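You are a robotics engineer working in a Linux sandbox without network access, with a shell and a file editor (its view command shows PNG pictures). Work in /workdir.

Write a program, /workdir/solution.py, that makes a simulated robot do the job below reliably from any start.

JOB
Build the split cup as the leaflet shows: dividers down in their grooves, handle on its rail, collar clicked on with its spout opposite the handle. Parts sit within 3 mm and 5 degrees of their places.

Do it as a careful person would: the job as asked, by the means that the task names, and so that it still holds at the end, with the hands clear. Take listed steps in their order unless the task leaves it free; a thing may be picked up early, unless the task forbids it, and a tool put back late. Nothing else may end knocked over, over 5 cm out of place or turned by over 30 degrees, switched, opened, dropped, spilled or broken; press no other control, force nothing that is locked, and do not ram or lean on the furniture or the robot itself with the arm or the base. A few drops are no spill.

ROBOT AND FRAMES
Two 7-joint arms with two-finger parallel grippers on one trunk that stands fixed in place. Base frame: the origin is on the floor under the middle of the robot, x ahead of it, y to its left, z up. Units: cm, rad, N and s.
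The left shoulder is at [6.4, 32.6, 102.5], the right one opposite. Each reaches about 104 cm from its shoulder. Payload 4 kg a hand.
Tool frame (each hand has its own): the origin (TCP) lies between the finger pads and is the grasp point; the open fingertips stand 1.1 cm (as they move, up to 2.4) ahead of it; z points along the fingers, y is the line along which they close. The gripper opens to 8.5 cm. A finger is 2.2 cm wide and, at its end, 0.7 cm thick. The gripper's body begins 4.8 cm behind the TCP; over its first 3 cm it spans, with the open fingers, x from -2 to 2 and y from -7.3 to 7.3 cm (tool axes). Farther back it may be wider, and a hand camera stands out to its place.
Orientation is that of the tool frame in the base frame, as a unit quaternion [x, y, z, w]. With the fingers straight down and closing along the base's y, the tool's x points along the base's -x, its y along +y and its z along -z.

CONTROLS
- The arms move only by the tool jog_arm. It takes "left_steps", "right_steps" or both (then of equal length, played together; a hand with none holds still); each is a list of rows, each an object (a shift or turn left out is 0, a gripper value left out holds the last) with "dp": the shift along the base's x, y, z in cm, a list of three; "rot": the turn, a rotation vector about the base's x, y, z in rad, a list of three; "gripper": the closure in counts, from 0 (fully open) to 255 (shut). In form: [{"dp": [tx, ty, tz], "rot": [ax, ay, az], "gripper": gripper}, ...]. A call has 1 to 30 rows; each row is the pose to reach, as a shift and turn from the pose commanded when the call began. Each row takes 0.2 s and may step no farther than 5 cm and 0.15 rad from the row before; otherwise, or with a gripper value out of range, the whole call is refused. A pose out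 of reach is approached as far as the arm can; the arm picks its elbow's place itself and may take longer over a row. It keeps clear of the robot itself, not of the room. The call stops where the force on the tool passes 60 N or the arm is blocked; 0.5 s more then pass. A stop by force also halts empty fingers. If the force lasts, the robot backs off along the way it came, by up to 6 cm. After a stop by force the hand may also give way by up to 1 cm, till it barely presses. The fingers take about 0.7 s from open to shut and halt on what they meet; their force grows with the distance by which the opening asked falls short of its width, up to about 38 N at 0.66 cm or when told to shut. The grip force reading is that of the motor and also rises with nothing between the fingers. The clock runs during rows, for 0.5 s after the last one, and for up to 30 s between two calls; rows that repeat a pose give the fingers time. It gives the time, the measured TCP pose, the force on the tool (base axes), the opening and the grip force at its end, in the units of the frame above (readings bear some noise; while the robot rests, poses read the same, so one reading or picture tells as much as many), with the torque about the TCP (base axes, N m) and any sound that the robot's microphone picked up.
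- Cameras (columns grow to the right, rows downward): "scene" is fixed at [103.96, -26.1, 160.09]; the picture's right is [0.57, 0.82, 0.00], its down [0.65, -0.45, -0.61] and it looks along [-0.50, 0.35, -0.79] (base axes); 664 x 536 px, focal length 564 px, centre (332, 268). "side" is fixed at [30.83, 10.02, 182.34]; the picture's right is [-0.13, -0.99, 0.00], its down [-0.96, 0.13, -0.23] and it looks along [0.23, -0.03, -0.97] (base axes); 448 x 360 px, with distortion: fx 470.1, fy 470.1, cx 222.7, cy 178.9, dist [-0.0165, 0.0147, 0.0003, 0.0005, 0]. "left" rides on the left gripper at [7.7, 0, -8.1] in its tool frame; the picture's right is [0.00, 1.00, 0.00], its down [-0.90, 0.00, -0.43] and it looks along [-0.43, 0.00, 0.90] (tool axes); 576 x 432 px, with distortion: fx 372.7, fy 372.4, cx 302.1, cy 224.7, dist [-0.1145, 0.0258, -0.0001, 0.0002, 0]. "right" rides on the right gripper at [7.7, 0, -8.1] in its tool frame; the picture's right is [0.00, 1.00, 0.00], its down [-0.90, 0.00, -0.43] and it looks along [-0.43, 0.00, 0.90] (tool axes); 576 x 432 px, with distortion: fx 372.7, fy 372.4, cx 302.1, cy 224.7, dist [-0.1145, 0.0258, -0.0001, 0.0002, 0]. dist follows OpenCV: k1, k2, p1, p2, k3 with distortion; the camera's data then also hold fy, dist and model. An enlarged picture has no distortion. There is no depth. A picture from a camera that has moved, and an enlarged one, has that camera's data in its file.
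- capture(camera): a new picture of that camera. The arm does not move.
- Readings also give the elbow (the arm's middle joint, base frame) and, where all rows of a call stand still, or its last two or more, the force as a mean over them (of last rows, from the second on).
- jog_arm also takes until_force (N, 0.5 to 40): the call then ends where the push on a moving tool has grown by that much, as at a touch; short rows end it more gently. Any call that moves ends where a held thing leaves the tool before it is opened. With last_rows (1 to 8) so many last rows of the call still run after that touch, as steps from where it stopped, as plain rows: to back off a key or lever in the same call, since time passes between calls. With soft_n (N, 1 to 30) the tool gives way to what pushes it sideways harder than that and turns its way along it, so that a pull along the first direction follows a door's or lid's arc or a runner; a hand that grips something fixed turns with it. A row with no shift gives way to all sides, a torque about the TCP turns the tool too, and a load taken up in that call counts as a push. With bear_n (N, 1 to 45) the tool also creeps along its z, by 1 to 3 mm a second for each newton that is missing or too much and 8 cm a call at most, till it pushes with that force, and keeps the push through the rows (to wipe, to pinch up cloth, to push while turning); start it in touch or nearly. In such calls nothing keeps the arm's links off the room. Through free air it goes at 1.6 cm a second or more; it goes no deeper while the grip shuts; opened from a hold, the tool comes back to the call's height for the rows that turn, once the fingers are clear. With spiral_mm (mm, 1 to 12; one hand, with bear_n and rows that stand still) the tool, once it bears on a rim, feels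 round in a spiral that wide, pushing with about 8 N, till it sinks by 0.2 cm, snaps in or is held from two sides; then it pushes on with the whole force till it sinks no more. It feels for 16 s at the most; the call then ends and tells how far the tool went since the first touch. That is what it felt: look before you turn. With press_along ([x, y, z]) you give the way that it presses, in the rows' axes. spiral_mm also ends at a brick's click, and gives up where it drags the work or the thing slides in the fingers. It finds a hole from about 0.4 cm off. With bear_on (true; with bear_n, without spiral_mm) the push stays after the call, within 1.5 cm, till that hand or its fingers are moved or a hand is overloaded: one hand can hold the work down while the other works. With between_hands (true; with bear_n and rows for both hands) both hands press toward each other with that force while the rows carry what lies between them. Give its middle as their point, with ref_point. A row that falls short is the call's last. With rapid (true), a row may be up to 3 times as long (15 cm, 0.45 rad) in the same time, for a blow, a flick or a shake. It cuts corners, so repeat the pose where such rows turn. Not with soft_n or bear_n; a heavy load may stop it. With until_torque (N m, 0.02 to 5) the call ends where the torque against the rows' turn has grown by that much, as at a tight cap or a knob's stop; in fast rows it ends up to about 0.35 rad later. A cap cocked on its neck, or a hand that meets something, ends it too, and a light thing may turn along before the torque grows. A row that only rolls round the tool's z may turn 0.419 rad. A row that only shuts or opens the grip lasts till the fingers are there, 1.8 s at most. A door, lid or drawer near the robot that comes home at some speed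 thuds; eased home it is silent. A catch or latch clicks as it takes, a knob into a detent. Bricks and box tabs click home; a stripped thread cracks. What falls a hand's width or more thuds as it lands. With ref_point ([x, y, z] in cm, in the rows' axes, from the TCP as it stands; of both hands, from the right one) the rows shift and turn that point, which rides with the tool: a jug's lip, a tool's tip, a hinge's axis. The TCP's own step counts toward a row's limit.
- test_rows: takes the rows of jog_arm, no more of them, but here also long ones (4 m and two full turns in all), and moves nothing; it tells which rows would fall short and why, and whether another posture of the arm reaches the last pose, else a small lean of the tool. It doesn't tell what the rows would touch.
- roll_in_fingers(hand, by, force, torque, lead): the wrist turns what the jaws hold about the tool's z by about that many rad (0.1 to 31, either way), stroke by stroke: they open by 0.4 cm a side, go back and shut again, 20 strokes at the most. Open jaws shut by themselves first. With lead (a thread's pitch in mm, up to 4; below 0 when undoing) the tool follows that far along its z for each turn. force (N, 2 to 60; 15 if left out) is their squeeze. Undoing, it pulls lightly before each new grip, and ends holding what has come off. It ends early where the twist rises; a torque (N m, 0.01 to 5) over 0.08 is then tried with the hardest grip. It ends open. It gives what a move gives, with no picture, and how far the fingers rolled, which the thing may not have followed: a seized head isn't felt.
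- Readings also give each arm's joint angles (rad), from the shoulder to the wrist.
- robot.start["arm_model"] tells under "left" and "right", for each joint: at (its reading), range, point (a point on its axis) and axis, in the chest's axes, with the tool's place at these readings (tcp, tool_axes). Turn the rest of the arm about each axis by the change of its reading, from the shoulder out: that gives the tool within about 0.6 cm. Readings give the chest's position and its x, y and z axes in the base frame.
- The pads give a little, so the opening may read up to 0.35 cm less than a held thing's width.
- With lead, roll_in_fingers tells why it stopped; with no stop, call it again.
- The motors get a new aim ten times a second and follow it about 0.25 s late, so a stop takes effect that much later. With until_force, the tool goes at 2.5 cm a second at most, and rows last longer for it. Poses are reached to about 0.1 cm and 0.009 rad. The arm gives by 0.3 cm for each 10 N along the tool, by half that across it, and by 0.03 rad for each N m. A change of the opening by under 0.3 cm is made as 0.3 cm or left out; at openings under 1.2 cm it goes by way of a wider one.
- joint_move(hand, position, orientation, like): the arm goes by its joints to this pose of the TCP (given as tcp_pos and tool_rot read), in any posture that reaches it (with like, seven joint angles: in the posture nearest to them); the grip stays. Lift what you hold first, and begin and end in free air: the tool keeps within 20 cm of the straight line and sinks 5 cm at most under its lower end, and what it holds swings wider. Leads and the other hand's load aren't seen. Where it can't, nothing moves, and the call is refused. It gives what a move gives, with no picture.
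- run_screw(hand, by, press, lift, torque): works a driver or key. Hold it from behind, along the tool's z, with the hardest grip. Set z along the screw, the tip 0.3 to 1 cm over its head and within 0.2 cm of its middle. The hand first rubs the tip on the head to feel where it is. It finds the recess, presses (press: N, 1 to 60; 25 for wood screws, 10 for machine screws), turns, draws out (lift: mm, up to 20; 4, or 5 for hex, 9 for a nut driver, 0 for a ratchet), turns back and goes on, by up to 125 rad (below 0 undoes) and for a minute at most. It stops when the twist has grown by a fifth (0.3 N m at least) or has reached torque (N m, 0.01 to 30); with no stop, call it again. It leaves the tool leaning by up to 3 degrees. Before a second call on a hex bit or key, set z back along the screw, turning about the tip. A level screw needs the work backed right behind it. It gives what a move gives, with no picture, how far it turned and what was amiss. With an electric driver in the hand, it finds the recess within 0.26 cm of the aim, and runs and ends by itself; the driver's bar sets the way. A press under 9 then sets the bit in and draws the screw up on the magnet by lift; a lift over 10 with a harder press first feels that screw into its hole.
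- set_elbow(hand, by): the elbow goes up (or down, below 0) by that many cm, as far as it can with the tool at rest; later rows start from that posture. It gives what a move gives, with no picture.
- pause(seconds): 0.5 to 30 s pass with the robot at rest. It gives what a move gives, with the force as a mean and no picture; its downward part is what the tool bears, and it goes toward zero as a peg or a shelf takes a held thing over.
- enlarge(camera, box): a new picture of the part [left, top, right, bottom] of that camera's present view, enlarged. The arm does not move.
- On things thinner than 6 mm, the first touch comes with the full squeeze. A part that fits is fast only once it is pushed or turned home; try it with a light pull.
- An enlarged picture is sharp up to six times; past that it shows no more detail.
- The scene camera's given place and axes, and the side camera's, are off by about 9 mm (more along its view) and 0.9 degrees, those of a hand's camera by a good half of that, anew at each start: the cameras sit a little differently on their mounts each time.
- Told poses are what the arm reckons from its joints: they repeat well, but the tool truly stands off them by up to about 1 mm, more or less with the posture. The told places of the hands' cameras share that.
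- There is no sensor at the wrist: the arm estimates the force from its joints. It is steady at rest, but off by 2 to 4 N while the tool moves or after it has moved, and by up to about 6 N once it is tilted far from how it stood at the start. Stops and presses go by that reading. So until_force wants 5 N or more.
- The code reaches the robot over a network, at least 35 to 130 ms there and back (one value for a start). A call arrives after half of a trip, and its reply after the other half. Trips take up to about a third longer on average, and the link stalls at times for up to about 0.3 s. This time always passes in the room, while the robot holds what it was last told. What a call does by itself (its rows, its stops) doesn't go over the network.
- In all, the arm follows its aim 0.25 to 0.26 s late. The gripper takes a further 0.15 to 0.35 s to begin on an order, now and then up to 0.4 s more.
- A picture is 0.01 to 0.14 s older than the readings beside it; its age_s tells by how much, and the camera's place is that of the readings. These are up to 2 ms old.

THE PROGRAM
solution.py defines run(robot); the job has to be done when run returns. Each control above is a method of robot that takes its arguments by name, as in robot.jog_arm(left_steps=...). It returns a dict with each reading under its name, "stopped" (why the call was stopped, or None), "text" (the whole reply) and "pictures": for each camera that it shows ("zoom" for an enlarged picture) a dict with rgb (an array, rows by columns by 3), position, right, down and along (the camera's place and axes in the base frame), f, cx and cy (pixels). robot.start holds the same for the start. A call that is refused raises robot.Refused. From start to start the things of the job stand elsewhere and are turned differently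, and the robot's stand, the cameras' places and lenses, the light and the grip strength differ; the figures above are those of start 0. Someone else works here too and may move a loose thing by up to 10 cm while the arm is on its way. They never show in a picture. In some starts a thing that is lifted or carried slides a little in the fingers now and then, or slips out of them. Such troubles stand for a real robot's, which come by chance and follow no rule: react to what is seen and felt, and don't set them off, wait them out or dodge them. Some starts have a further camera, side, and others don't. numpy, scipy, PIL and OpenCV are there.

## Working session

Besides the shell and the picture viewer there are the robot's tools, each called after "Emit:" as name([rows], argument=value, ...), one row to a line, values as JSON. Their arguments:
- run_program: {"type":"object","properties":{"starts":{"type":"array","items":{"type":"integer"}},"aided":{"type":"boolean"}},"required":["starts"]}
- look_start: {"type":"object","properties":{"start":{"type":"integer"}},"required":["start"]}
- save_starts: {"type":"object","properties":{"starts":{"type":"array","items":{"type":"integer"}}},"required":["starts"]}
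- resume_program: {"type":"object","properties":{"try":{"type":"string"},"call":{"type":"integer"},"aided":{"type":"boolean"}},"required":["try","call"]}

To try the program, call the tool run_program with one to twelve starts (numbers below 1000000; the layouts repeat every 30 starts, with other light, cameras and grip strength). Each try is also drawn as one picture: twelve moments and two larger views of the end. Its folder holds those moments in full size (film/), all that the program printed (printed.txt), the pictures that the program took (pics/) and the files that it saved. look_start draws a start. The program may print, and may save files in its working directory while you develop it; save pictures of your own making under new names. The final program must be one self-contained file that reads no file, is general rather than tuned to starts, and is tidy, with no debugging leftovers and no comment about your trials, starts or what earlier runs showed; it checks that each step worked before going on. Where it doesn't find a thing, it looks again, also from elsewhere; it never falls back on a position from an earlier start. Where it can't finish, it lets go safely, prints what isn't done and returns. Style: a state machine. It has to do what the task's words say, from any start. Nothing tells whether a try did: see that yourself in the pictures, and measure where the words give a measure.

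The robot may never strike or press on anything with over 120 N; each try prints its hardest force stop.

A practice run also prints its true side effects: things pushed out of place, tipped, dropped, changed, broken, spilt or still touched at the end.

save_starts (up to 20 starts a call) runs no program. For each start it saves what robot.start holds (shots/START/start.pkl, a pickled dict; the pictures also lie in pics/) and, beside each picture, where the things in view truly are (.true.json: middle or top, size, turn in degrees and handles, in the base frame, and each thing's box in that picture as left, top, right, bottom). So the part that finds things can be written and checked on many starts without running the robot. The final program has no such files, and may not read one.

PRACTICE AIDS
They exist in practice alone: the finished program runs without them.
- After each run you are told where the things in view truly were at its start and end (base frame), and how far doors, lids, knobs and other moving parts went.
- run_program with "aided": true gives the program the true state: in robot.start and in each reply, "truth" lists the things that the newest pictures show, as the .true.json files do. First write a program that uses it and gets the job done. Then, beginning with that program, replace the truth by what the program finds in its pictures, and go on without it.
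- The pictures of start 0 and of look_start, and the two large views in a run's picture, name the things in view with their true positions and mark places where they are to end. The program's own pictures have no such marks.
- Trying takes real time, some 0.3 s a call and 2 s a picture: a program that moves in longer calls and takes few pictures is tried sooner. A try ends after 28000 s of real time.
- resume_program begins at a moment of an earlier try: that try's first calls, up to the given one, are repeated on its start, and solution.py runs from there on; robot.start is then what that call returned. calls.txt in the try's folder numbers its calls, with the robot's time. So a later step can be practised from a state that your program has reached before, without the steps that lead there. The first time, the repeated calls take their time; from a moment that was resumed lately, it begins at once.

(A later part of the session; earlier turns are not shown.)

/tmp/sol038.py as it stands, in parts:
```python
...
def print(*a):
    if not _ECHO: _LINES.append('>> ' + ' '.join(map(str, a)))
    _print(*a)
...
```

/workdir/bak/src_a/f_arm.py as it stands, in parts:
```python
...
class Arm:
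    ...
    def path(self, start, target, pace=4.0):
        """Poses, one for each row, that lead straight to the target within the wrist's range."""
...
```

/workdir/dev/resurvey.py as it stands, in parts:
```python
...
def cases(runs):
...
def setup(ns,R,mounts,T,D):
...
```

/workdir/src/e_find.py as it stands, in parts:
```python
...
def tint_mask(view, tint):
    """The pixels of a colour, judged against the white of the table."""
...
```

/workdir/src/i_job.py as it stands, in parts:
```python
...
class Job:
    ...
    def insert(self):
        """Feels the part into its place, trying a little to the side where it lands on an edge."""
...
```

```bash
cd /workdir && cat src/g_things.py src/f_arm.py
```

```text
# ---------------------------------------------------------------- the things of the job

@dataclass(eq=False)
class Grasp:
    """A tool pose in a thing's frame; `held` is that pose once the fingers have squared it."""

    frame: np.ndarray
    held: np.ndarray
    width: float
    opening: float
    cost: float

    @property
    def tips(self):
        return self.frame @ shift(z=fingertip(self.width))


def grasps_at(point, closing, approach, width, opening, depth, pitches, leans=(0,), cost=0.0):
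    """Grasps whose fingertips go `depth` past the point, pitched about the closing line."""
    result = []
    for flip, pitch, lean in itertools.product((1, -1), pitches, leans):
        y, z = flip * np.array(closing, float), np.array(approach, float)
        pad = pose(point, rotvec(np.c_[np.cross(y, z), y, z]))
        tool = spin(y=rad(pitch)) @ shift(z=depth - fingertip(width))
        result.append(Grasp(pad @ spin(x=rad(lean)) @ tool, pad @ tool, width, opening,
                            cost + (pitch / 20) ** 2 + (lean / 4) ** 2))
    return result


@dataclass(eq=False)
class Thing:
    name: str
    tint: str
    shape: Shape
    grasps: list
    seat: np.ndarray = None  # its place in the cup's frame; the cup's own is on the table
    entry: float = 0.0  # how far above its seat it first meets the cup
    standoff: float = 0.0  # how far it keeps off the cup's wall on the way there
    drop: float = 0.0  # how far above its seat the fingers have to let go of it
    twins: tuple = (np.eye(4),)  # the turns that leave it looking the same
    lies: tuple = (np.eye(4),)  # the ways in which it can rest, standing first
    pinches: list = ()  # grasps that lift it when it has fallen over, to hand it to the other hand
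    plucks: list = ()  # grasps that only move it out of a tight spot
    frame: np.ndarray = None  # where it was last seen
    missed: np.ndarray = None  # where it was last looked for in vain, or could not be taken
    seated: bool = False

    def __post_init__(self):
        corners = self.shape.corners()
        self.model = [Edges(self.shape)]
        self.middle = (corners.min(0) + corners.max(0)) / 2
        self.box = np.array(list(itertools.product(*zip(corners.min(0), corners.max(0)))))
        self.outline = self.shape.points[::max(1, len(self.shape.points) // 60)]

    @property
    def centre(self):
        return apply(self.frame, self.middle)

    def resting(self, turned, z):
        """The pose, turned like this, that is centred on the origin and rests at height z."""
        x, y, _ = apply(turned, self.middle)
        return shift(-x, -y, z - apply(turned, self.shape.corners())[:, 2].min()) @ turned

    def distinct(self, frames):
        """The first few of the poses that are turned clearly apart from each other."""
        kept = []
        for frame in frames:
            if len(kept) < 10 and all(apart(frame @ twin, other)[1] > rad(20)
                                      for twin in self.twins for other in kept):
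                kept.append(frame)
        return kept


def make_cup():
    grasps = []
    for angle in (90, 75, 105, -90, -75, -105):
        out = toward(rad(angle))
        wall = out * (CUP_INNER + CUP_OUTER) / 2 + UP * (CUP_HEIGHT - 1)
        grasps += grasps_at(wall, out, -UP, 0.4, 1.5, 1.3, (0, 12, -12, 24, -24),
                            cost=abs(abs(angle) - 90) / 30)
    return Thing("cup", "white", cup_shape(), grasps)


def flat_pinches(x, z, closing, width, rolls=(0,), cost=0.0):
    """Grasps over two opposite edges of a lying divider, centred on this point of its face.

    The hand is always pitched, so that the pads' corners get down beside the thin edges.
    """
    pinches = []
    for face, pitch, roll in itertools.product((1, -1), (10, -10, 20, -20, 30, -30), rolls):
        axes, span = spin(z=rad(roll))[:3, :3], width * math.cos(rad(roll))
        point = (x, face * (DIVIDER_HALF + FINGER_HALF * math.sin(rad(abs(pitch)))), z)
        pinches += grasps_at(point, axes @ closing, -face * axes[:, 1], span, min(span + 0.9, OPEN),
                             width / 2 * math.sin(rad(abs(roll))), (pitch,),
                             cost=cost + (abs(pitch) - 10) / 8 + abs(roll) / 3)
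    return pinches


def tab_grasps():
    """Grasps over the tab's faces or edges; in a tight spot, only its very end is taken."""
    tab, thickness, across = UP * (DIVIDER_HEIGHT - 1.1), 2 * DIVIDER_HALF, 2 * TAB_HALF
    grasps = grasps_at(tab, (0, 1, 0), -UP, thickness, 2.0, 1.2, (0, 10, -10, 20, -20))
    grasps += grasps_at(tab, (1, 0, 0), -UP, across, 4.2, 1.1, (0, 8, -8, 16, -16, 24, -24), cost=1.5)
    for aside in (0, 0.7, -0.7):
        grasps += grasps_at(tab + (1.5 * aside, 0, 0), (0, 1, 0), -UP, thickness, 1.4, 0.3,
                            (0, 20, -20, 40, -40), (0, 10, -10), cost=4 + abs(aside))
        grasps += grasps_at(tab + (0, aside, 0), (1, 0, 0), -UP, across, 3.5, 0.3,
                            (0, 16, -16, 32, -32, 45, -45), (0, 10, -10), cost=5 + abs(aside))
    return grasps


def side_pinches(width):
    """Grasps of a fallen divider over both its sides, or over its faces at one side."""
    pinches = []
    for z, cost in ((3.5, 0), (1.8, 0.6), (5.2, 0.6), (6.9, 1.5)):
        pinches += flat_pinches(0, z, (1, 0, 0), width, (0, 15, -15), cost)
        for k in (1, -1):
            pinches += grasps_at((k * (width / 2 - 1.1), 0, z), (0, 1, 0), (-k, 0, 0), 2 * DIVIDER_HALF,
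                                 2.0, 0.0, (0, 15, -15, 30, -30), (0, 15, -15), cost)
    return pinches


def leaves_tab_free(pinch):
    return pinch.tips[2, 3] < 6 and apply(pinch.frame, HAND_CAMERA)[2] < DIVIDER_HEIGHT + 2


def end_pinches(width):
    """Grasps of a fallen divider from foot to shoulder, over its tab's edges or over its faces at the foot."""
    pinches = flat_pinches(0, DIVIDER_HEIGHT - 1.1, (1, 0, 0), 2 * TAB_HALF, cost=2)
    for k in (1, -1):
        pinches += flat_pinches(k * (TAB_HALF + FINGER_HALF + 0.25), DIVIDER_SHOULDER / 2, UP,
                                DIVIDER_SHOULDER, cost=1)
    pinches += grasps_at(UP * 1.1, (0, 1, 0), UP, 2 * DIVIDER_HALF, 2.0, 0.0, (0, 20, -20), (0, 15, -15))
    return [pinch for pinch in pinches if abs(pinch.frame[0, 3]) < width / 2 - 0.3]


def make_divider(colour, side):
    width = DIVIDER_WIDTHS[colour]
    sides = side_pinches(width)
    lies = [spin(x=rad(tilt)) for tilt in (0, 90, 25, 50, 72, 108)]
    lies += [spin(x=rad(90)) @ spin(z=rad(roll)) for roll in (20, -20, 55, -55)]
    lies += [spin(y=rad(turn)) for turn in (25, 55, 90)]
    return Thing(f"{colour} divider", colour, divider_shape(colour), tab_grasps(),
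                 seat=shift(y=side * GROOVES[colour], z=CUP_FLOOR), entry=CUP_HEIGHT - CUP_FLOOR,
                 twins=(np.eye(4), spin(z=math.pi)), lies=tuple(lies),
                 pinches=list(filter(leaves_tab_free, sides)), plucks=sides + end_pinches(width))


def make_handle():
    grasps = grasps_at((2.3, 0, 3.9), (0, 1, 0), -UP, 1.6, 3.4, 1.3,
                       (0, 10, -10, 20, -20, 30, -30, 45, -45), (0, 5, -5, 10, -10))
    grasps += grasps_at((1.65, 0, 3.8), (1, 0, 0), -UP, 4.2, 6.0, 1.0, (0, 15, -15, 30, -30), cost=1)
    grasps += grasps_at((0.1, 0, 4.2), (0, 1, 0), -UP, 2.08, 3.6, 0.8, (45, -45), cost=2)
    for side, slant in itertools.product((1, -1), (25, 35, 45, 55, 65)):
        approach = np.array([0, -side * math.sin(rad(slant)), -math.cos(rad(slant))])
        grasps += grasps_at((1.65, 0, 3.0) - approach * 0.9, (1, 0, 0), approach, 4.2, 5.6, 0.6, (0,),
                            cost=2 + abs(slant - 45) / 20)
    pitches, leans, ends = (0, 15, -15, 30, -30), (0, 10, -10, 20, -20), []
    for k in (1, -1):
        for x, z, closing, width in ((1.65, 2.5, (1, 0, 0), 4.2), (1.65, 2.5, UP, 4.9), (3.35, 2.5, (1, 0, 0), 0.9),
                                     (0.05, 2.5, (1, 0, 0), 1.0)):
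            ends += grasps_at((x, -0.35 * k, z), closing, (0, k, 0), width, width + 1.0, 0.4, pitches, leans)
        ends += grasps_at((1.65 - 1.4 * k, 0, 2.5), (0, 1, 0), (k, 0, 0), 1.84 + 0.24 * k, 3.4, 0.8, pitches, leans)
    over = shift(z=HANDLE_HEIGHT) @ spin(x=math.pi)
    return Thing("handle", "purple", handle_shape(), grasps, seat=shift(RAIL_X, 0, RAIL_FOOT),
                 entry=RAIL_TOP - RAIL_FOOT, standoff=0.3, twins=(np.eye(4), over),
                 lies=(np.eye(4), spin(x=rad(90)), spin(y=rad(90)), spin(y=rad(-90))), plucks=ends)


def make_collar():
    grasps = []
    for angle in (180, 160, 200, 140, 220, 120, 240, 60, 300):
        out = toward(rad(angle))
        for pitch in (0, 10, -10, 20, -20):
            point = out * 4.4 + UP * (1.4 + FINGER_HALF * math.sin(rad(abs(pitch))))
            grasps += grasps_at(point, out, -UP, 0.9, 2.2, 0.8, (pitch,), cost=abs(angle - 180) / 60)
    return Thing("collar", "grey", collar_shape(), grasps, entry=COLLAR_SKIRT, drop=0.55,
                 seat=shift(z=CUP_HEIGHT - COLLAR_SKIRT) @ spin(z=math.pi))


def collar_presses(angle):
    """Poses of the shut hand, leaning outward, with its tips on the collar's wall at this angle."""
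    touch = toward(angle) * COLLAR_OUTER + UP * COLLAR_HEIGHT
    return [(tool_down(touch, angle + math.pi, rad(lean)) @ spin(x=rad(tilt))
             @ shift(y=-0.65 * np.sign(tilt), z=-fingertip(SHUT)), ((lean - 18) / 10) ** 2 + (tilt / 15) ** 2)
            for lean in (13, 18, 25) for tilt in (0, 10, -10, 20, -20, 30, -30)]
# ---------------------------------------------------------------- the arms

UPPER_ARM, FOREARM, WRIST_TO_TCP = 42.08, 31.44, 30.95
REACH, LEAST_BEND, MOST_BEND, MOST_ROLL = 72.8, 0.28, 1.95, 2.85
OPEN, SHUT, FINGER_HALF = 8.52, 0.0, 1.1
BACK_OFF = 4.0


class Setback(Exception):
    """A step did not work out; the state machine looks again and tries anew."""


class NoWay(Setback):
    """No clear route leads to where an arm should go."""


class Link:
    """The robot and its latest readings."""

    def __init__(self, robot):
        self.robot = robot
        self.readings = robot.start
        self.snapped = False

    def call(self, control, **arguments):
        try:
            reply = getattr(self.robot, control)(**arguments)
        except self.robot.Refused as refusal:
            raise Setback(f"{control} was refused: {refusal}") from refusal
        if "t" in reply:
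            self.readings = reply
        self.snapped |= any(line.startswith("heard") and ("snap" in line or "click" in line)
                            for line in reply["text"].splitlines())
        return reply


class Arm:
    def __init__(self, link, name):
        self.link, self.name = link, name
        start = link.robot.start
        self.side = 1 if name == "left" else -1
        self.shoulder = np.add(start["chest position"], start["arm_model"][name]["point"][1])
        self.mount = Mount()
        self.lens = start["pictures"][name]
        self.tool_to_camera = inverse(self.frame) @ View(self.lens, self.mount).told
        self.aim = self.frame  # the pose last commanded
        self.load = self.grasp = self.in_hand = self.least_gap = self.taken_from = None

    def reading(self, key):
        return np.array(self.link.readings[f"{self.name}_{key}"], float)

    @property
    def frame(self):
        return pose(self.reading("tcp_pos"), Rotation.from_quat(self.reading("tool_rot")).as_rotvec())

    @property
    def gap(self):
        return float(self.reading("finger_gap"))

    def bearing(self, point):
        return heading_of(point - self.shoulder)

    def limbs(self, frame):
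        """Elbow, at its highest, and wrist at a tool pose."""
        wrist = apply(frame, (0, 0, -WRIST_TO_TCP))
        stretch, line = np.linalg.norm(wrist - self.shoulder), unit(wrist - self.shoulder)
        along = min((UPPER_ARM ** 2 - FOREARM ** 2 + stretch ** 2) / (2 * stretch), UPPER_ARM - 0.01)
        across = unit(UP - line * line[2]) * math.sqrt(UPPER_ARM ** 2 - along ** 2)
        return self.shoulder + line * along + across, wrist

    def hand_at(self, frames, gap=None):
        """Spheres that cover the hand, and points on its load, at all these tool poses."""
        spheres = hand_spheres(self.gap if gap is None else gap)
        if self.load:
            outline = apply(self.in_hand, self.load.outline)
            spheres = np.vstack([spheres, np.c_[outline, np.zeros(len(outline))]])
        return np.concatenate([np.c_[apply(frame, spheres[:, :3]), spheres[:, 3]] for frame in frames])

    def limb_spheres(self, elbow, wrist):
        points = np.vstack([np.linspace(self.shoulder, elbow, 7), np.linspace(elbow, wrist, 7)])
        return np.c_[points, np.full(len(points), 6.0)]

    def posture(self, frame):
        """Wrist's distance from the shoulder, its bend and its roll (0 in mid-range) at a pose."""
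        elbow, wrist = self.limbs(frame)
        forearm = unit(wrist - elbow) @ frame[:3, :3]
        return np.linalg.norm(wrist - self.shoulder), math.acos(forearm[2]), -heading_of(forearm)

    def strain(self, frame):
        """0 for an easy pose, rising to 1 at the arm's limits and beyond 1 past them."""
        stretch, bend, roll = self.posture(frame)
        return max(0.0, 1 + (stretch - REACH) / 4, 1 + (28 - stretch) / 4,
                   1 + (LEAST_BEND - bend) / 0.25, 1 + (bend - MOST_BEND) / 0.25,
                   1 + (abs(roll) - MOST_ROLL) / 0.4)

    def within_reach(self, frame):
        """The pose, drawn level toward the shoulder as far as the arm needs."""
        *level, rise = apply(frame, (0, 0, -WRIST_TO_TCP)) - self.shoulder
        excess = math.hypot(*level) - math.sqrt(max(0, (REACH - 0.5) ** 2 - rise ** 2))
        return pose(-max(0, excess) * toward(heading_of(level))) @ frame

    def legs(self, waypoints, pace):
        """The poses of each leg of a route, the hand twisting the way round that the wrist allows."""
        legs, start, roll = [], self.aim, self.side * self.reading("joint angles")[6]
        roll += wrap(self.posture(start)[2] - roll)
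        for target in waypoints:
            ways = []
            for turns in (0, 1, -1):
                poses = straight(start, target, pace, turns)
                rolls = np.unwrap([self.posture(frame)[2] for frame in [start] + poses])
                ways.append((poses, roll + rolls[-1] - rolls[0]))
            poses, roll = min(ways, key=lambda way: max(abs(way[1]), math.pi))
            legs.append(poses)
            start = target
        return legs

    def rows(self, poses):
        rows, last = [], np.zeros(3)
        for frame in poses:
            turn = rotvec(frame @ inverse(self.aim))
            last = min((turn + 2 * math.pi * k * unit(turn) for k in (0, -1, 1)),
                       key=lambda same: np.linalg.norm(same - last))
            rows.append({"dp": (frame[:3, 3] - self.aim[:3, 3]).tolist(), "rot": last.tolist()})
        return {f"{self.name}_steps": rows}

    def can_follow(self, legs):
        """Whether all poses are in reach without the wrist passing through its straight posture."""
        if not legs:
            return True
        stretches, bends, _ = zip(*map(self.posture, sum(legs, [self.aim])))
        if min(bends) < min(LEAST_BEND, bends[0], bends[-1]) - 0.05 or max(stretches) > REACH + 1.5:
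            return False
        poses = [frame for leg in legs for frame in leg[::-5][::-1]]
        return "every row is in reach" in self.link.call("test_rows", **self.rows(poses[-30:]))["text"]

    def follow(self, poses, **options):
        """Runs the poses as rows. Returns whether the arm was stopped on the way."""
        for first in range(0, len(poses), 20):
            chunk = poses[first:first + 20]
            reply = self.link.call("jog_arm", **self.rows(chunk), **options)
            distance, angle = apart(self.frame, chunk[-1])
            cut_short = reply["stopped"] or "out of reach" in reply["text"]
            adrift = not options and (distance > 0.17 or angle > 0.014)
            self.aim = self.frame if cut_short or adrift else chunk[-1]
            self.check_load(reply["stopped"] or "")
            if cut_short:
                return bool(reply["stopped"])
        return False

    def check_load(self, stop):
        if self.load:
            self.load.frame = self.frame @ self.in_hand
            if self.gap < self.least_gap or "left the tool" in stop:
                lost, self.load = self.load, None
                raise Setback(f"the {lost.name} has slipped out of the fingers")

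    def go(self, poses):
        """Runs the poses through free air and makes sure that the tool is at the last one."""
        target = poses[-1]
        stopped = self.follow(poses)
        if not stopped and self.aim is not target and apart(self.frame, target)[0] < 1.5:
            stopped = self.follow(straight(self.aim, target, 1.0))
        distance, angle = apart(self.frame, target)
        if stopped or distance > 0.5 or angle > 0.04:
            raise Setback(f"the {self.name} arm did not get to {target[:3, 3].round()}")

    def move(self, target, pace=4.0):
        self.go(straight(self.aim, target, pace))

    def feel(self, target, force, pace=0.5):
        """Moves until the push has grown by `force`. Returns whether it met something."""
        return self.follow(straight(self.aim, target, pace), until_force=force)

    def raise_elbow(self):
        sag = self.limbs(self.frame)[0][2] - self.reading("elbow")[2]
        if sag > 3:
            self.link.call("set_elbow", hand=self.name, by=float(sag))

    def unfold(self):
        position, orientation = [40, 24 * self.side, 110], [0, 1, 0, 0]
        self.link.call("joint_move", hand=self.name, position=position, orientation=orientation,
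                       like=[0.2 * self.side, 0.3, -0.2, 1.4, 0.1, 1.45, 2.6])
        self.aim = tool_down(position, 0)

    def grip(self, gap):
        counts = round(np.interp(gap, (0, 0.56, 1.85, 5.24, OPEN), (255, 240, 200, 100, 0)))
        self.link.call("jog_arm", **{f"{self.name}_steps": [{"gripper": counts}] * 3})

    def back_off(self):
        self.move(self.within_reach(self.aim @ shift(z=-BACK_OFF)), pace=1.5)

    def release(self):
        self.load = None
        self.grip(self.gap + 1.0)
        self.back_off()

    def box_round(self, points):
        """The part of the camera's view, in its pixels, that holds these points."""
        local = apply(inverse(self.frame @ self.tool_to_camera @ self.mount.error), points)
        flat = np.clip(local[:, :2] / np.maximum(local[:, 2:], 1.0), -1, 1)
        squared = (flat ** 2).sum(1, keepdims=True)
        k1, k2 = self.lens.get("dist", (0, 0))[:2]
        pixels = self.lens["f"] * flat * (1 + k1 * squared + k2 * squared ** 2)
        pixels += (self.lens["cx"], self.lens["cy"])
        full = np.array(self.lens["rgb"].shape[1::-1], float)
        low, high = np.clip(pixels.min(0), 0, full), np.clip(pixels.max(0), 0, full)
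        size = full * np.clip(((high - low) / full).max(), 1 / 6, 1)
        corner = np.clip((low + high - size) / 2, 0, full - size)
        return [int(v) for v in (*corner, *(corner + size))]

    def picture(self, points=None):
        """An enlarged picture of these points, or of the whole view."""
        height, width = self.lens["rgb"].shape[:2]
        box = [0, 0, width, height] if points is None else self.box_round(points)
        return self.link.call("enlarge", camera=self.name, box=box)["pictures"]["zoom"]
```

```bash
cd /workdir/dev && cat resurvey.py && cat inject_div.py && cat inject.py && cat build.sh && cat brief.sh
```

```text
"""python3 dev/resurvey.py PART(0/1) [RUN..]: runs map_bench on every recorded later survey that shows a fallen divider."""
import sys,re; sys.path.insert(0,'/workdir/dev')
from replay import *
G=load(); globals().update(G)
def cases(runs):
    for d in runs:
        d=d.split('/')[-1]
        try: t=open(f'/workdir/runs/{d}/notes.txt').read()
        except OSError: continue
        if 'slipped' not in t: continue
        try: R=Replay(d)
        except IndexError: continue
        if 'truth' not in R.start or 'left' not in R.start['pictures']: continue
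        mounts={m[1]:pose([float(x) for x in m[2].split()],np.radians([float(x) for x in m[3].split()])) for m in re.finditer(r'mount (\w+) t \[(.*?)\] r \[(.*?)\]',t)}
        if set(mounts)!={'left','right'}: continue
        seen=set()
        for m in re.finditer(r'\[(\d+)\] STATE survey (?:teal|pink)',t):
            n=int(m[1]); ns=[i+1 for i in range(n,min(n+45,len(R.log))) if R.log[i][0]=='enlarge' and R.log[i][1]['box']==[0,0,576,432]][:6]
            if len(ns)<6: continue
            T={(x['name'],tuple(x['centre'])):x for k in ns for x in R.log[k-1][2]['truth']}.values()
            D=[x for x in T if x['name'].endswith('divider')]
            key=tuple(sorted(tuple(np.round(x['centre'])) for x in D))
            if len(D)!=4 or all(x['tilt']<8 for x in D) or key in seen: continue
            seen.add(key); yield d,ns,R,mounts,list(T),D
def setup(ns,R,mounts,T,D):
    job=Job(R); b=job.bench; views=[]
    for a in b.arms: a.mount.error=mounts[a.name]
    for k in ns:
        job.link.readings=R.readings(k); a=b.arms[R.log[k-1][1]['camera']=='right']
        views.append(View(R.picture(k),a.mount,[(hand_shape(x.gap),x.frame) for x in (a,b.other(a))]))
    cup=[x for x in T if x['name']=='white split cup'][0]; b.table=76
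    for tint in('teal','pink'):
        ins=[x for x in D if tint in x['name'] and math.dist(x['centre'][:2],cup['centre'][:2])<4 and abs(x['centre'][2]-81.7)<.2 and x['tilt']<3]
        for p,_ in zip([p for p in b.dividers if p.tint==tint],ins): p.seated=True
        D=[x for x in D if x not in ins]
    b.set_cup(pose((*cup['centre'][:2],76),UP*rad(cup['yaw'])))
    job.thing=next(p for p in b.parts if not p.seated); job.calibrated=list(b.arms)
    b.leaflet=find_leaflet([(x,y) for x,y in itertools.pairwise(views) if x.mount is y.mount])
    job.overview=views; return job,D
if __name__=='__main__':
    runs=[f'/workdir/runs/{r}' for r in sys.argv[2:]] or sorted(glob.glob('/workdir/runs/0[2-9]*'))[int(sys.argv[1])::2]
    for d,ns,R,mounts,T,D in cases(runs):
        job,D=setup(ns,R,mounts,T,D); G['_LINES'].clear(); t0=_time.process_time(); job.map_bench(); out=[]
        for x in D:
            ps=[p for p in job.bench.dividers if p.tint in x['name'] and not p.seated and p.frame is not None]
            p=min(ps,key=lambda p:math.dist(p.centre,x['centre']),default=None)
            out.append(f"{x['name'].split()[1]}{x['tilt']:<3} "+(f"{math.dist(p.centre,x['centre']):4.1f}/{abs(math.degrees(angle_between(p.frame[:3,2],UP))-x['tilt']):<3.0f}" if p else '99.9/999'))
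        print(d,ns[-1],' | '.join(out),'  ',[(m[1],m[2]) for l in G['_LINES'] for m in [re.search(r' (0\.\d+) \[.* (\S+) $',l)] if m and 'coarse' in l].__repr__().replace("'",'').replace('0.','.').replace(', ',' '),round(_time.process_time()-t0)); sys.stdout.flush()


# dev only: the hand is opened once in the middle of a carry, to practise finding a dropped part
_go = Arm.go
_drop = {}
def _go_drop(self, poses):
    if not _drop:
        seed = int(abs(self.link.robot.start['left_tcp_pos'][0] * 100 + self.link.robot.start['right_tcp_pos'][1] * 1000))
        r = np.random.default_rng(seed)
        _drop.update(name=r.choice(['teal divider', 'pink divider']), rows=int(r.integers(8, 24)), done=False)
        note('INJECT', dict(_drop))
    if self.load and self.load.name == _drop['name'] and not _drop['done']:
        if _drop['rows'] < len(poses):
            _drop['done'] = True
            k = _drop['rows']
            rows = self.rows(poses[:k + 3])
            for row in rows[f'{self.name}_steps'][max(0, k - 1):]:
                row['gripper'] = int(np.interp(self.gap + 0.6, (0, 0.56, 1.85, 5.24, OPEN), (255, 240, 200, 100, 0)))
            self.link.call('jog_arm', **rows)
            self.aim = self.frame
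            note('INJECTED at', desc(self.frame @ self.in_hand))
            self.grip(SHUT)
            self.check_load("")
            return self.move(poses[-1], 2.0)
        _drop['rows'] -= len(poses)
    return _go(self, poses)
Arm.go = _go_drop


# dev only: the hand is opened once in the middle of a carry, to practise finding a dropped part
_go = Arm.go
_drop = {}
def _go_drop(self, poses):
    if not _drop:
        seed = int(abs(self.link.robot.start['left_tcp_pos'][0] * 100 + self.link.robot.start['right_tcp_pos'][1] * 1000))
        r = np.random.default_rng(seed)
        _drop.update(name=r.choice(['teal divider', 'teal divider', 'pink divider', 'pink divider', 'handle', 'collar']), rows=int(r.integers(3, 32)), done=False)
        note('INJECT', dict(_drop))
    if self.load and self.load.name == _drop['name'] and not _drop['done']:
        if _drop['rows'] < len(poses):
            _drop['done'] = True
            k = _drop['rows']
            rows = self.rows(poses[:k + 3])
            for row in rows[f'{self.name}_steps'][max(0, k - 1):]:
                row['gripper'] = int(np.interp(self.gap + 0.6, (0, 0.56, 1.85, 5.24, OPEN), (255, 240, 200, 100, 0)))
            self.link.call('jog_arm', **rows)
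            self.aim = self.frame
            note('INJECTED at', desc(self.frame @ self.in_hand))
            self.grip(SHUT)
            self.check_load("")
            return self.move(poses[-1], 2.0)
        _drop['rows'] -= len(poses)
    return _go(self, poses)
Arm.go = _go_drop
#!/bin/bash
# dev/build.sh [extra files]: development build with recorder
cd /workdir; cat src/[a-z]_*.py "$@" dev/tail.py > solution.py; python3 -m py_compile solution.py && rm -rf __pycache__
#!/bin/bash
grep -v "coarse\|^\[[0-9]*\] view\|STATE \(survey\|choose\|carry\|recover\|locate\|pick\|inspect\)\|table \|rim \|lifted\|^\[[0-9]*\] $\|\] mount\|   press\|\] cup " /workdir/runs/$1/notes.txt | python3 -c "
import sys,re
for l in sys.stdin:
    l=re.sub(r'\[(\(\d[^\]]*\))\]',lambda m:'max %s of %d'%(max(re.findall(r'[\d.]+',m[1])),m[1].count('(')),l)
    print(re.sub(' +',' ',l.rstrip())[:${2:-170}])"
```

```bash
cd /workdir && ls runs | tail -15; bash dev/brief.sh 048_start24 | head -80
```

```text
047_start20
047_start22
047_start8
048_start14
048_start20
048_start21
048_start22
048_start23
048_start24
048_start25
048_start26
048_start27
048_start28
048_start29
048_start3
[0] STATE unfold None t 0.0
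[3] route None
[4] route None
[4] INJECT {'name': np.str_('pink divider'), 'rows': 8, 'done': False}
[7] route None
[10] route None
[13] route None
[16] route None
[17] route None
[20] route None
[23] route None
[26] route None
[28] STATE calibrate None t 41.4
[29] route None
[30] route None
[32] route None
[35] route None
[38] route None
[41] route None
[44] route None
[47] route None
[50] route None
[52] STATE plan_cup cup t 71.0
[52] STATE approach cup t 71.0
[52] plan left 0.05 grasp t [0. 4.34 8.6 ] r [180. -0. 0.] 0.4 goal [56.09 4. 75.93] yaw -115.0 tilt 0.0 set_down
[54] route None
[57] before grasp 0.93 t [ 0.01 -0.02 0. ] r [-0. 0. -0.13] <off [-0.11 -0.14 -0.02] -0.1 true tilt 0>
[60] gripped 0.4 28.2 [ 0.6 -1.3 2.3] t [-0.04 -0.05 0.01] r [-0.16 0.02 0.16]
[61] STATE set_down cup t 104.3
[62] route [[17.2, 3.7, 10.1], [15.9, 2.2, 10.1]]
[64] set down t [-0.04 0. -0.01] r [-0. -0. 0.35] 0.4
[66] STATE calibrate cup t 110.4
[67] route None
[69] route None
[72] route None
[75] route None
[78] route None
[81] route None
[84] route None
[87] route None
[90] route None
[93] route None
[94] route None
[97] route None
[101] route None
[103] loose teal divider 0.87 [52.28 19.22 76.73] yaw 92.9 tilt 0.2 <off [-0.02 0.01 -0.17] -0.1 true tilt 0>
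[103] STATE approach teal divider t 163.7
[103] plan left 0.08 grasp t [-0. 0. 10.7] r [ 0. 180. 0.] 0.22 goal [57.06 3.75 76.42] yaw 64.9 tilt 0.0 align
[105] route None
[107] before grasp 0.82 t [-0.02 0.09 0.01] r [ 0.06 0.03 -0.04] <off [-0.1 -0.01 -0.16] -0.2 true tilt 0>
[110] gripped 0.24 25.2 [-0.9 -0.8 2.5] t [ 0.08 -0.03 0.04] r [ 0.15 0.13 -0.1 ]
[111] STATE align teal divider t 175.3
[112] route [[8.1, 19.2, 16.6], [12.3, 19.2, 16.6], [9.7, 14.2, 16.6], [9.7, 14.2, 22.2], [13.0, 3.7, 22.2]]
[117] ! jog_arm ['stopped in row 6 (left hand): the held thing left the tool; the commanded pose is now the measured one']
>> setback in align: the teal divider has slipped out of the fingers
[118] route None
[121] route None
[124] route None
[127] route None
[130] route None
[131] route None
[134] route None
[138] route None
[141] route None
[145] route None
[146] route None
[148] route None
[151] route None
[155] route None
[157] loose teal divider 0.99 [58.19 6.12 84.51] yaw -64.5 tilt 89.8 <off [ 0.01 -0.06 -0.07] -0.5 true tilt 90>
[157] inspect 1.0 [56.18 4. 75.96] yaw -115.1 tilt 0.0
[157] check teal divider 0.05 t [ 0.01 -0.06 -0.05] r [ 0. 0. -0.26] <off [ 3.52 -0.3 -2.99] -54.0 true tilt 90>
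[158] route None
[161] route None
[163] loose teal divider 1.0 [58.21 6.15 84.48] yaw -64.6 tilt 89.9 <off [ 0.02 -0.02 -0.11] -0.6 true tilt 90>
[163] STATE approach teal divider t 249.6
[163] plan left 4.83 grasp t [ 0. 0.48 10.58] r [ 114.04 -114.04 24.24] 2.6 goal [56.98 3.58 76.36] yaw 62.3 tilt 0.0 align
[165] route None
[167] before grasp 0.49 t [-0.04 0.03 -0.02] r [ 0.08 0.01 -0.11] <off [ 0.03 0.02 -0.09] -0.6 true tilt 90>
[170] gripped 2.59 30.7 [ 1.5 -1.5 1.1] t [0.03 0.07 0.03] r [ 0.13 -0.24 -0.01]Traceback (most recent call last):
  File "<string>", line 5, in <module>
    print(re.sub(' +',' ',l.rstrip())[:170])
    ~~~~~^^^^^^^^^^^^^^^^^^^^^^^^^^^^^^^^^^^
BrokenPipeError: [Errno 32] Broken pipe
```

```bash
cd /workdir && grep -n "" runs/048_start24/notes.txt | sed -n 130,260p | grep -v "route None" | cut -c1-200
```

```text
130:[157] coarse collar 0.7 [ 49.88 -11.14  76.7 ] yaw -77.6 tilt 8.1 0.68 <off [-0.06  0.04  0.01] 0.4 true tilt 8>
131:[157] table 76.02157290228718 edge 44.0888772429178 foot 67.93995582809805
132:[157] STATE choose teal divider t 230.3
133:[157] STATE locate teal divider t 230.3
136:[163] loose teal divider 1.0 [58.21  6.15 84.48] yaw -64.6 tilt 89.9 <off [ 0.02 -0.02 -0.11] -0.6 true tilt 90>
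137:[163] STATE approach teal divider t 249.6
138:[163] plan left 4.83 grasp t [ 0.    0.48 10.58] r [ 114.04 -114.04   24.24] 2.6 goal [56.98  3.58 76.36] yaw 62.3 tilt 0.0 align
140:[167] before grasp 0.49 t [-0.04  0.03 -0.02] r [ 0.08  0.01 -0.11] <off [ 0.03  0.02 -0.09] -0.6 true tilt 90>
141:[168] STATE pick teal divider t 258.0
142:[170] gripped 2.59 30.7 [ 1.5 -1.5  1.1] t [0.03 0.07 0.03] r [ 0.13 -0.24 -0.01]
143:[171] lifted 2.59 [ 0.  -0.2 -0.7]
144:[171] STATE align teal divider t 264.1
145:[172] route [[4.6, 1.6, 14.2], [4.6, 1.6, 16.2], [12.5, 3.8, 24.0], [12.5, 3.8, 22.0]]
147:[181] cup 0.91 t [-0.06 -0.02 -0.08] r [-0.  0.  1.] <off [-0.06 -0.04 -0.01] 0.3 true tilt 0>
148:[181] held 0.92 moved t [ 0.09  0.06 -0.31] r [-0.03 -0.26 -0.07] to seat t [ 0.01  0.03 10.78] r [ 0.06 -0.2  -1.06] <off [-0.03 -0.04 -0.08] 0.2 true tilt 0> [(0.66), (0.92), (0.9)]
149:[185] cup 0.93 t [ 0.02  0.01 -0.08] r [-0.    0.   -0.05] <off [-0.07 -0.07 -0.01] 0.2 true tilt 0>
150:[185] held 0.91 moved t [-0.06 -0.01 -0.  ] r [ 0.07  0.37 -0.05] to seat t [-0.01  0.01  8.58] r [ 0.18  0.15 -0.09] <off [-0.   -0.06 -0.07] 0.2 true tilt 0> [(0.91), (0.91), (0.89)]
151:[186] STATE insert teal divider t 282.6
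152:[188] lower 6.8 (0, 0) t [0.01 0.04 6.77] r [ 0.18  0.15 -0.09] [ 0.8 -1.2  2. ] [0.11 0.01 0.02]
153:[189] lower -0.3 (0, 0) t [-0.02 -0.   -0.02] r [ 0.07  0.12 -0.08] [-1.  -1.3  6. ] [ 0.32 -0.13  0.28]
154:[191] STATE check teal divider t 293.9
155:[193] cup 0.94 t [ 0.02 -0.05 -0.06] r [-0.   -0.    0.09] <off [-0.12 -0.07  0.02] 0.3 true tilt 0>
156:[193] check teal divider 0.91 t [-0.01 -0.   -0.01] r [-0.   -0.   -0.12] <off [-0.06 -0.06 -0.04] 0.2 true tilt 0>
159:[196] STATE choose teal divider t 297.9
160:[196] STATE locate teal divider t 297.9
163:[202] loose teal divider 0.86 [60.19 31.25 76.67] yaw 92.8 tilt 0.0 <off [ 0.09 -0.05 -0.23] -0.2 true tilt 0>
164:[202] STATE approach teal divider t 304.3
165:[202] plan left 0.33 grasp t [ 0.   0.  10.7] r [180.   0.   0.] 0.22 goal [55.33  4.44 76.37] yaw 63.3 tilt 0.0 align
167:[207] before grasp 0.86 t [-0.04  0.12 -0.01] r [0.17 0.08 0.03] <off [-0.01 -0.08 -0.24] -0.1 true tilt 0>
168:[208] STATE pick teal divider t 314.8
169:[210] gripped 0.24 25.3 [ 0.  -1.   1.4] t [-0.   -0.01  0.04] r [-0.01  0.26  0.1 ]
170:[211] lifted 0.24 [-0.8 -0.7  0.3]
171:[211] STATE align teal divider t 320.7
172:[212] route [[16.0, 31.2, 16.5], [11.8, 31.2, 16.5], [13.2, 15.3, 16.5], [13.2, 15.3, 22.1], [11.2, 4.4, 22.1]]
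173:[213]    ! jog_arm ['stopped in row 3 (left hand): the held thing left the tool; the commanded pose is now the measured one']
174:[213] 
175:>> setback in align: the teal divider has slipped out of the fingers
176:[213] STATE recover teal divider t 323.2
178:[217] STATE survey teal divider t 330.9
187:[240] rim 0.4079384505748749 [56.    4.2  84.52]
188:[240] coarse pink divider 0.71 [60.79 19.68 76.74] yaw -88.0 tilt 0.0 0.82 <off [-0.01 -0.02 -0.16] -1.0 true tilt 0>
189:[240] coarse pink divider 0.66 [51.79 30.86 76.91] yaw -86.7 tilt 2.9 0.73 <off [0.03 0.05 0.01] 0.3 true tilt 2>
190:[240] coarse handle 0.7 [ 65.54 -12.76  76.87] yaw -126.8 tilt 0.7 0.82 <off [ 0.05  0.04 -0.04] -0.8 true tilt 0>
191:[240] coarse collar 0.73 [ 49.88 -11.02  76.79] yaw -80.1 tilt 0.0 0.67 <off [0.05 0.02 0.01] -2.1 true tilt 8>
192:[240] table 76.02157290228718 edge 44.0888772429178 foot 67.93995582809805
193:[240] STATE inspect teal divider t 352.0
199:[252] loose teal divider 0.61 [59.14  3.59 76.63] yaw -116.7 tilt 14.7 <off [0.95 0.5  0.06] 0.3 true tilt 0>
200:[252] inspect 1.0 [56.16  4.05 75.93] yaw -116.7 tilt 0.0
201:[252] mount left t [-0.42 -0.38 -0.02] r [ 0.22 -0.28  0.09] - [56.16  4.05 75.94] yaw -116.9 tilt 0.0 <off [-0.1  -0.06 -0.01] 0.1 true tilt 0>
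202:[252] check teal divider 0.0 t [0. 0. 0.] r [ 0. -0.  0.] <off [-1.64  0.75 -0.06] 0.1 true tilt 0>
203:[252] coarse pink divider 0.71 [60.79 19.68 76.74] yaw -88.0 tilt 0.0 0.82 <off [-0.01 -0.02 -0.16] -1.0 true tilt 0>
204:[252] coarse pink divider 0.66 [51.79 30.86 76.91] yaw -86.7 tilt 2.9 0.73 <off [0.03 0.05 0.01] 0.3 true tilt 2>
205:[252] coarse handle 0.7 [ 65.54 -12.76  76.87] yaw -126.8 tilt 0.7 0.82 <off [ 0.05  0.04 -0.04] -0.8 true tilt 0>
206:[252] coarse collar 0.73 [ 49.88 -11.02  76.79] yaw -80.1 tilt 0.0 0.67 <off [0.05 0.02 0.01] -2.1 true tilt 8>
207:[252] table 76.02157290228718 edge 44.0888772429178 foot 67.93995582809805
208:[252] STATE choose teal divider t 369.3
209:[252] STATE locate teal divider t 369.3
210:[252] 
211:>> setback in locate: the teal divider was not found
212:[252] STATE recover teal divider t 369.3
214:[254] STATE survey teal divider t 388.9
223:[277] rim 0.3918832540512085 [56.    4.   84.52]
224:[277] coarse pink divider 0.7 [60.79 19.69 76.71] yaw -87.8 tilt 0.0 0.84 <off [-0.01 -0.01 -0.19] -0.8 true tilt 0>
225:[277] coarse pink divider 0.67 [51.79 30.89 76.88] yaw -86.9 tilt 2.8 0.71 <off [ 0.03  0.06 -0.03] 0.1 true tilt 2>
226:[277] coarse handle 0.7 [ 65.46 -12.75  76.96] yaw -126.7 tilt 1.1 0.82 <off [-0.04  0.05  0.03] -0.7 true tilt 0>
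227:[277] coarse collar 0.71 [ 49.88 -11.07  76.72] yaw -80.0 tilt 0.0 0.69 <off [ 0.05 -0.03 -0.06] -2.0 true tilt 8>
228:[277] table 76.02157290228718 edge 44.0888772429178 foot 67.93995582809805
229:[277] STATE inspect teal divider t 411.4
235:[289] loose teal divider 0.14 [59.51 -5.74 88.04] yaw -173.2 tilt 97.2 <off [ 1.5  -4.28  5.68] -56.2 true tilt 0>
236:[289] inspect 1.0 [56.16  4.05 75.9 ] yaw -116.9 tilt 0.0
237:[289] mount left t [-0.42 -0.38 -0.02] r [ 0.22 -0.28  0.09] - [56.16  4.04 75.91] yaw -116.9 tilt 0.0 <off [-0.1  -0.06 -0.04] 0.1 true tilt 0>
238:[289] check teal divider 0.0 t [0. 0. 0.] r [0. 0. 0.] <off [-1.64  0.75 -0.09] 0.1 true tilt 0>
239:[289] coarse pink divider 0.7 [60.79 19.69 76.71] yaw -87.8 tilt 0.0 0.84 <off [-0.01 -0.01 -0.19] -0.8 true tilt 0>
240:[289] coarse pink divider 0.67 [51.79 30.89 76.88] yaw -86.9 tilt 2.8 0.71 <off [ 0.03  0.06 -0.03] 0.1 true tilt 2>
241:[289] coarse handle 0.7 [ 65.46 -12.75  76.96] yaw -126.7 tilt 1.1 0.82 <off [-0.04  0.05  0.03] -0.7 true tilt 0>
242:[289] coarse collar 0.71 [ 49.88 -11.07  76.72] yaw -80.0 tilt 0.0 0.69 <off [ 0.05 -0.03 -0.06] -2.0 true tilt 8>
243:[289] table 76.02157290228718 edge 44.0888772429178 foot 67.93995582809805
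244:[289] STATE choose teal divider t 427.9
245:[289] STATE locate teal divider t 427.9
246:[289] 
247:>> setback in locate: the teal divider was not found
248:[289] STATE recover teal divider t 427.9
250:[291] STATE survey teal divider t 447.1
259:[315] rim 0.39878353476524353 [56.    4.   84.52]
260:[315] coarse pink divider 0.69 [60.75 19.62 76.78] yaw -87.0 tilt 0.0 0.83 <off [-0.05 -0.08 -0.12] -0.0 true tilt 0>
```

```bash
cd /workdir/dev && cat > /tmp/v24.py <<'E'
import sys; sys.path.insert(0,'/workdir/dev')
from resurvey import *
import resurvey
globals().update(resurvey.G)
for d,ns,R,mounts,T,D in cases(['048_start24']):
    print(d,ns,[(x['name'],x['centre'],x['tilt'],x['yaw']) for x in D])
    if ns[-1]<230: continue
    job,D=setup(ns,R,mounts,T,D)
    ims=[]
    for v in job.overview:
        im=v.rgb.clip(0,255).astype(np.uint8).copy()
        m=tint_mask(v,'teal')
        im2=im.copy(); im2[m]=(255,255,0)
        ims.append(im2)
    M=np.vstack([np.hstack(ims[:3]),np.hstack(ims[3:])])
    print(M.shape)
    cv2.imwrite('/tmp/m.png',M[...,::-1]); break
E
python3 /tmp/v24.py
```

```text
048_start24 [123, 126, 129, 137, 140, 144] [('narrow pink divider', [51.7, 30.8, 82.2], 0, -87.0), ('wide teal divider', [53.4, 3.9, 84.6], 90, -64.0), ('wide teal divider', [60.1, 31.3, 82.2], 0, -87.0), ('narrow pink divider', [60.8, 19.7, 82.2], 0, -87.0)]
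048_start24 [221, 224, 227, 234, 237, 240] [('narrow pink divider', [51.5, 30.8, 82.2], 2, -87.0), ('wide teal divider', [57.0, 3.7, 81.7], 0, 63.0), ('wide teal divider', [53.5, 31.0, 81.9], 21, -82.0), ('narrow pink divider', [60.8, 19.7, 82.2], 0, -87.0)]
(870, 1728, 3)
```

View /tmp/m.png

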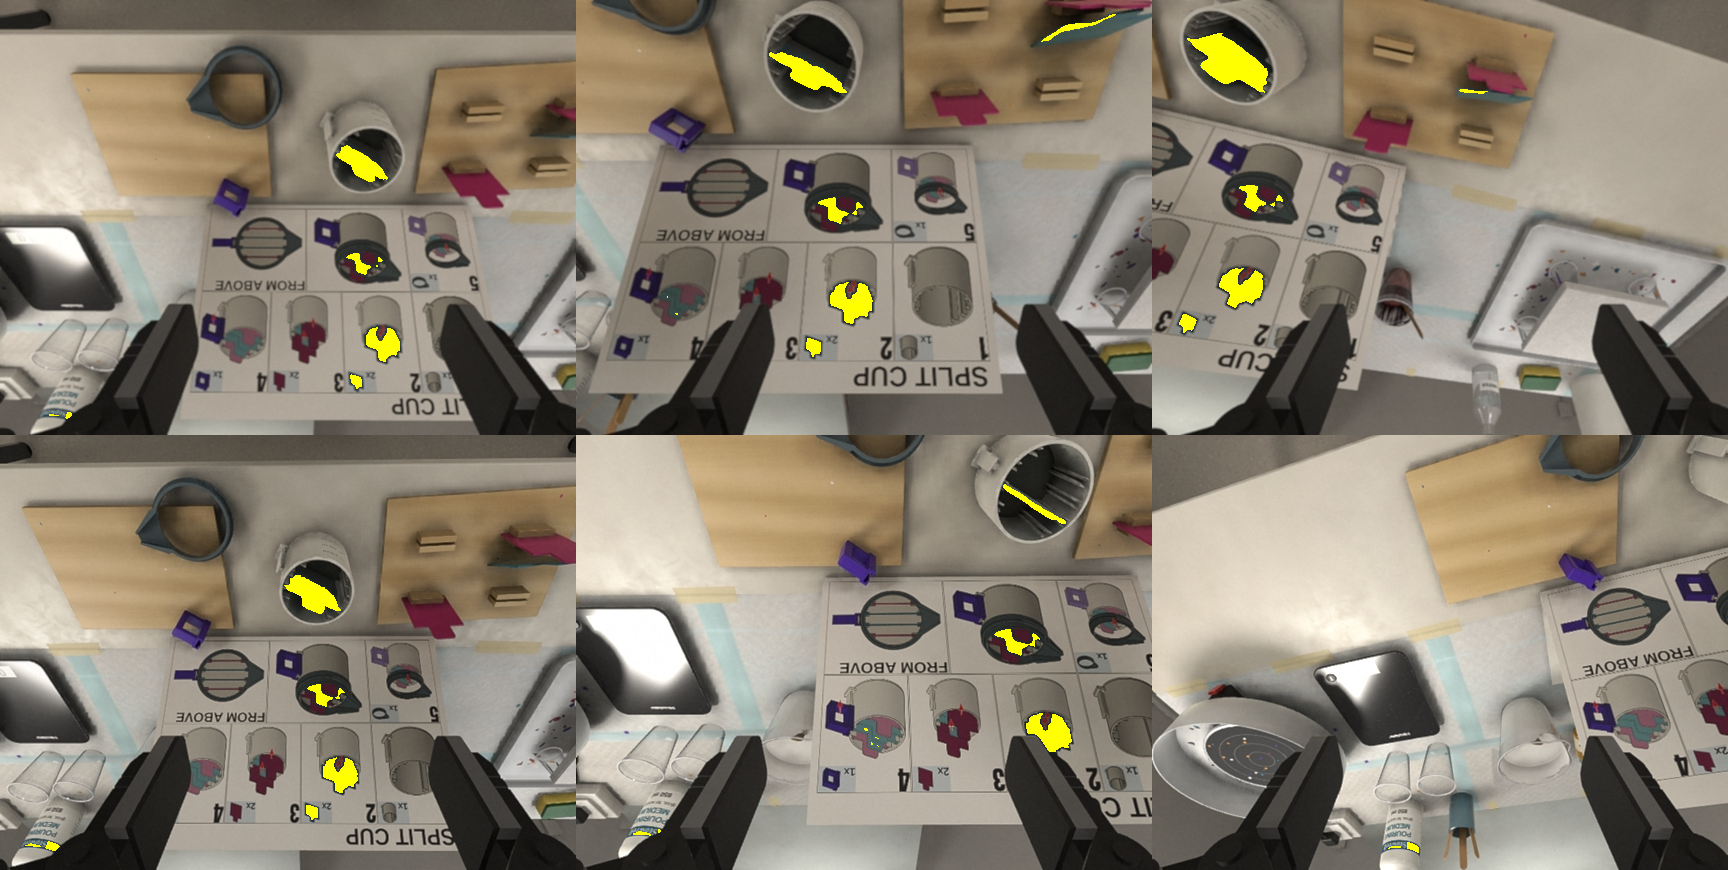

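```bash
cd /workdir/dev && cat > /tmp/v24b.py <<'E'
import sys; sys.path.insert(0,'/workdir/dev')
from resurvey import *
import resurvey
globals().update(resurvey.G)
for d,ns,R,mounts,T,D in cases(['048_start24']):
    if ns[-1]<230: continue
    job,D=setup(ns,R,mounts,T,D)
    V=job.overview
    for v in V: tint_mask(v,'teal')
    for vi,(x,y) in [(0,(560,125)),(1,(530,27)),(1,(510,32)),(1,(555,18)),(2,(345,97)),(2,(335,95)),(3,(530,124)),(3,(510,125)),(3,(545,126)),(0,(360,160)),(3,(150,104)),(3,(228,85)),(0,(197,102)),(4,(95,200)),(5,(255,165))]:
        l=V[vi].layers['tints'][y,x]; print(vi,x,y,V[vi].rgb[y,x].round(), 'red %.2f blue %.2f light %.2f'%(l[0]-l[1],l[2]-l[1],l.mean()))
    ims=[cv2.resize(V[i].rgb[b[1]:b[3],b[0]:b[2]].astype(np.uint8),(560,400),interpolation=cv2.INTER_CUBIC) for i,b in ((1,(436,0,576,100)),(2,(270,30,410,130)),(3,(436,60,576,160)))]
    cv2.imwrite('/tmp/m.png',np.hstack(ims)[...,::-1]); break
E
python3 /tmp/v24b.py
```

```text
0 560 125 [48. 39. 26.] red 0.14 blue -0.29 light -1.43
1 530 27 [73. 90. 87.] red -0.25 blue 0.04 light -0.66
1 510 32 [67. 85. 81.] red -0.27 blue 0.03 light -0.73
1 555 18 [63. 86. 88.] red -0.31 blue 0.09 light -0.68
2 345 97 [78. 93. 89.] red -0.21 blue 0.02 light -0.62
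2 335 95 [77. 92. 87.] red -0.22 blue 0.02 light -0.63
3 530 124 [64. 56. 42.] red 0.10 blue -0.21 light -1.07
3 510 125 [52. 47. 34.] red 0.08 blue -0.23 light -1.24
3 545 126 [61. 55. 43.] red 0.05 blue -0.16 light -1.08
0 360 160 [34. 63. 66.] red -0.60 blue 0.12 light -1.10
3 150 104 [49. 54. 55.] red -0.14 blue 0.08 light -1.08
3 228 85 [64. 70. 69.] red -0.12 blue 0.06 light -0.88
0 197 102 [55. 61. 63.] red -0.14 blue 0.08 light -0.96
4 95 200 [255. 254. 254.] red -0.03 blue 0.06 light 0.45
5 255 165 [226. 216. 196.] red 0.01 blue -0.03 light 0.28
```

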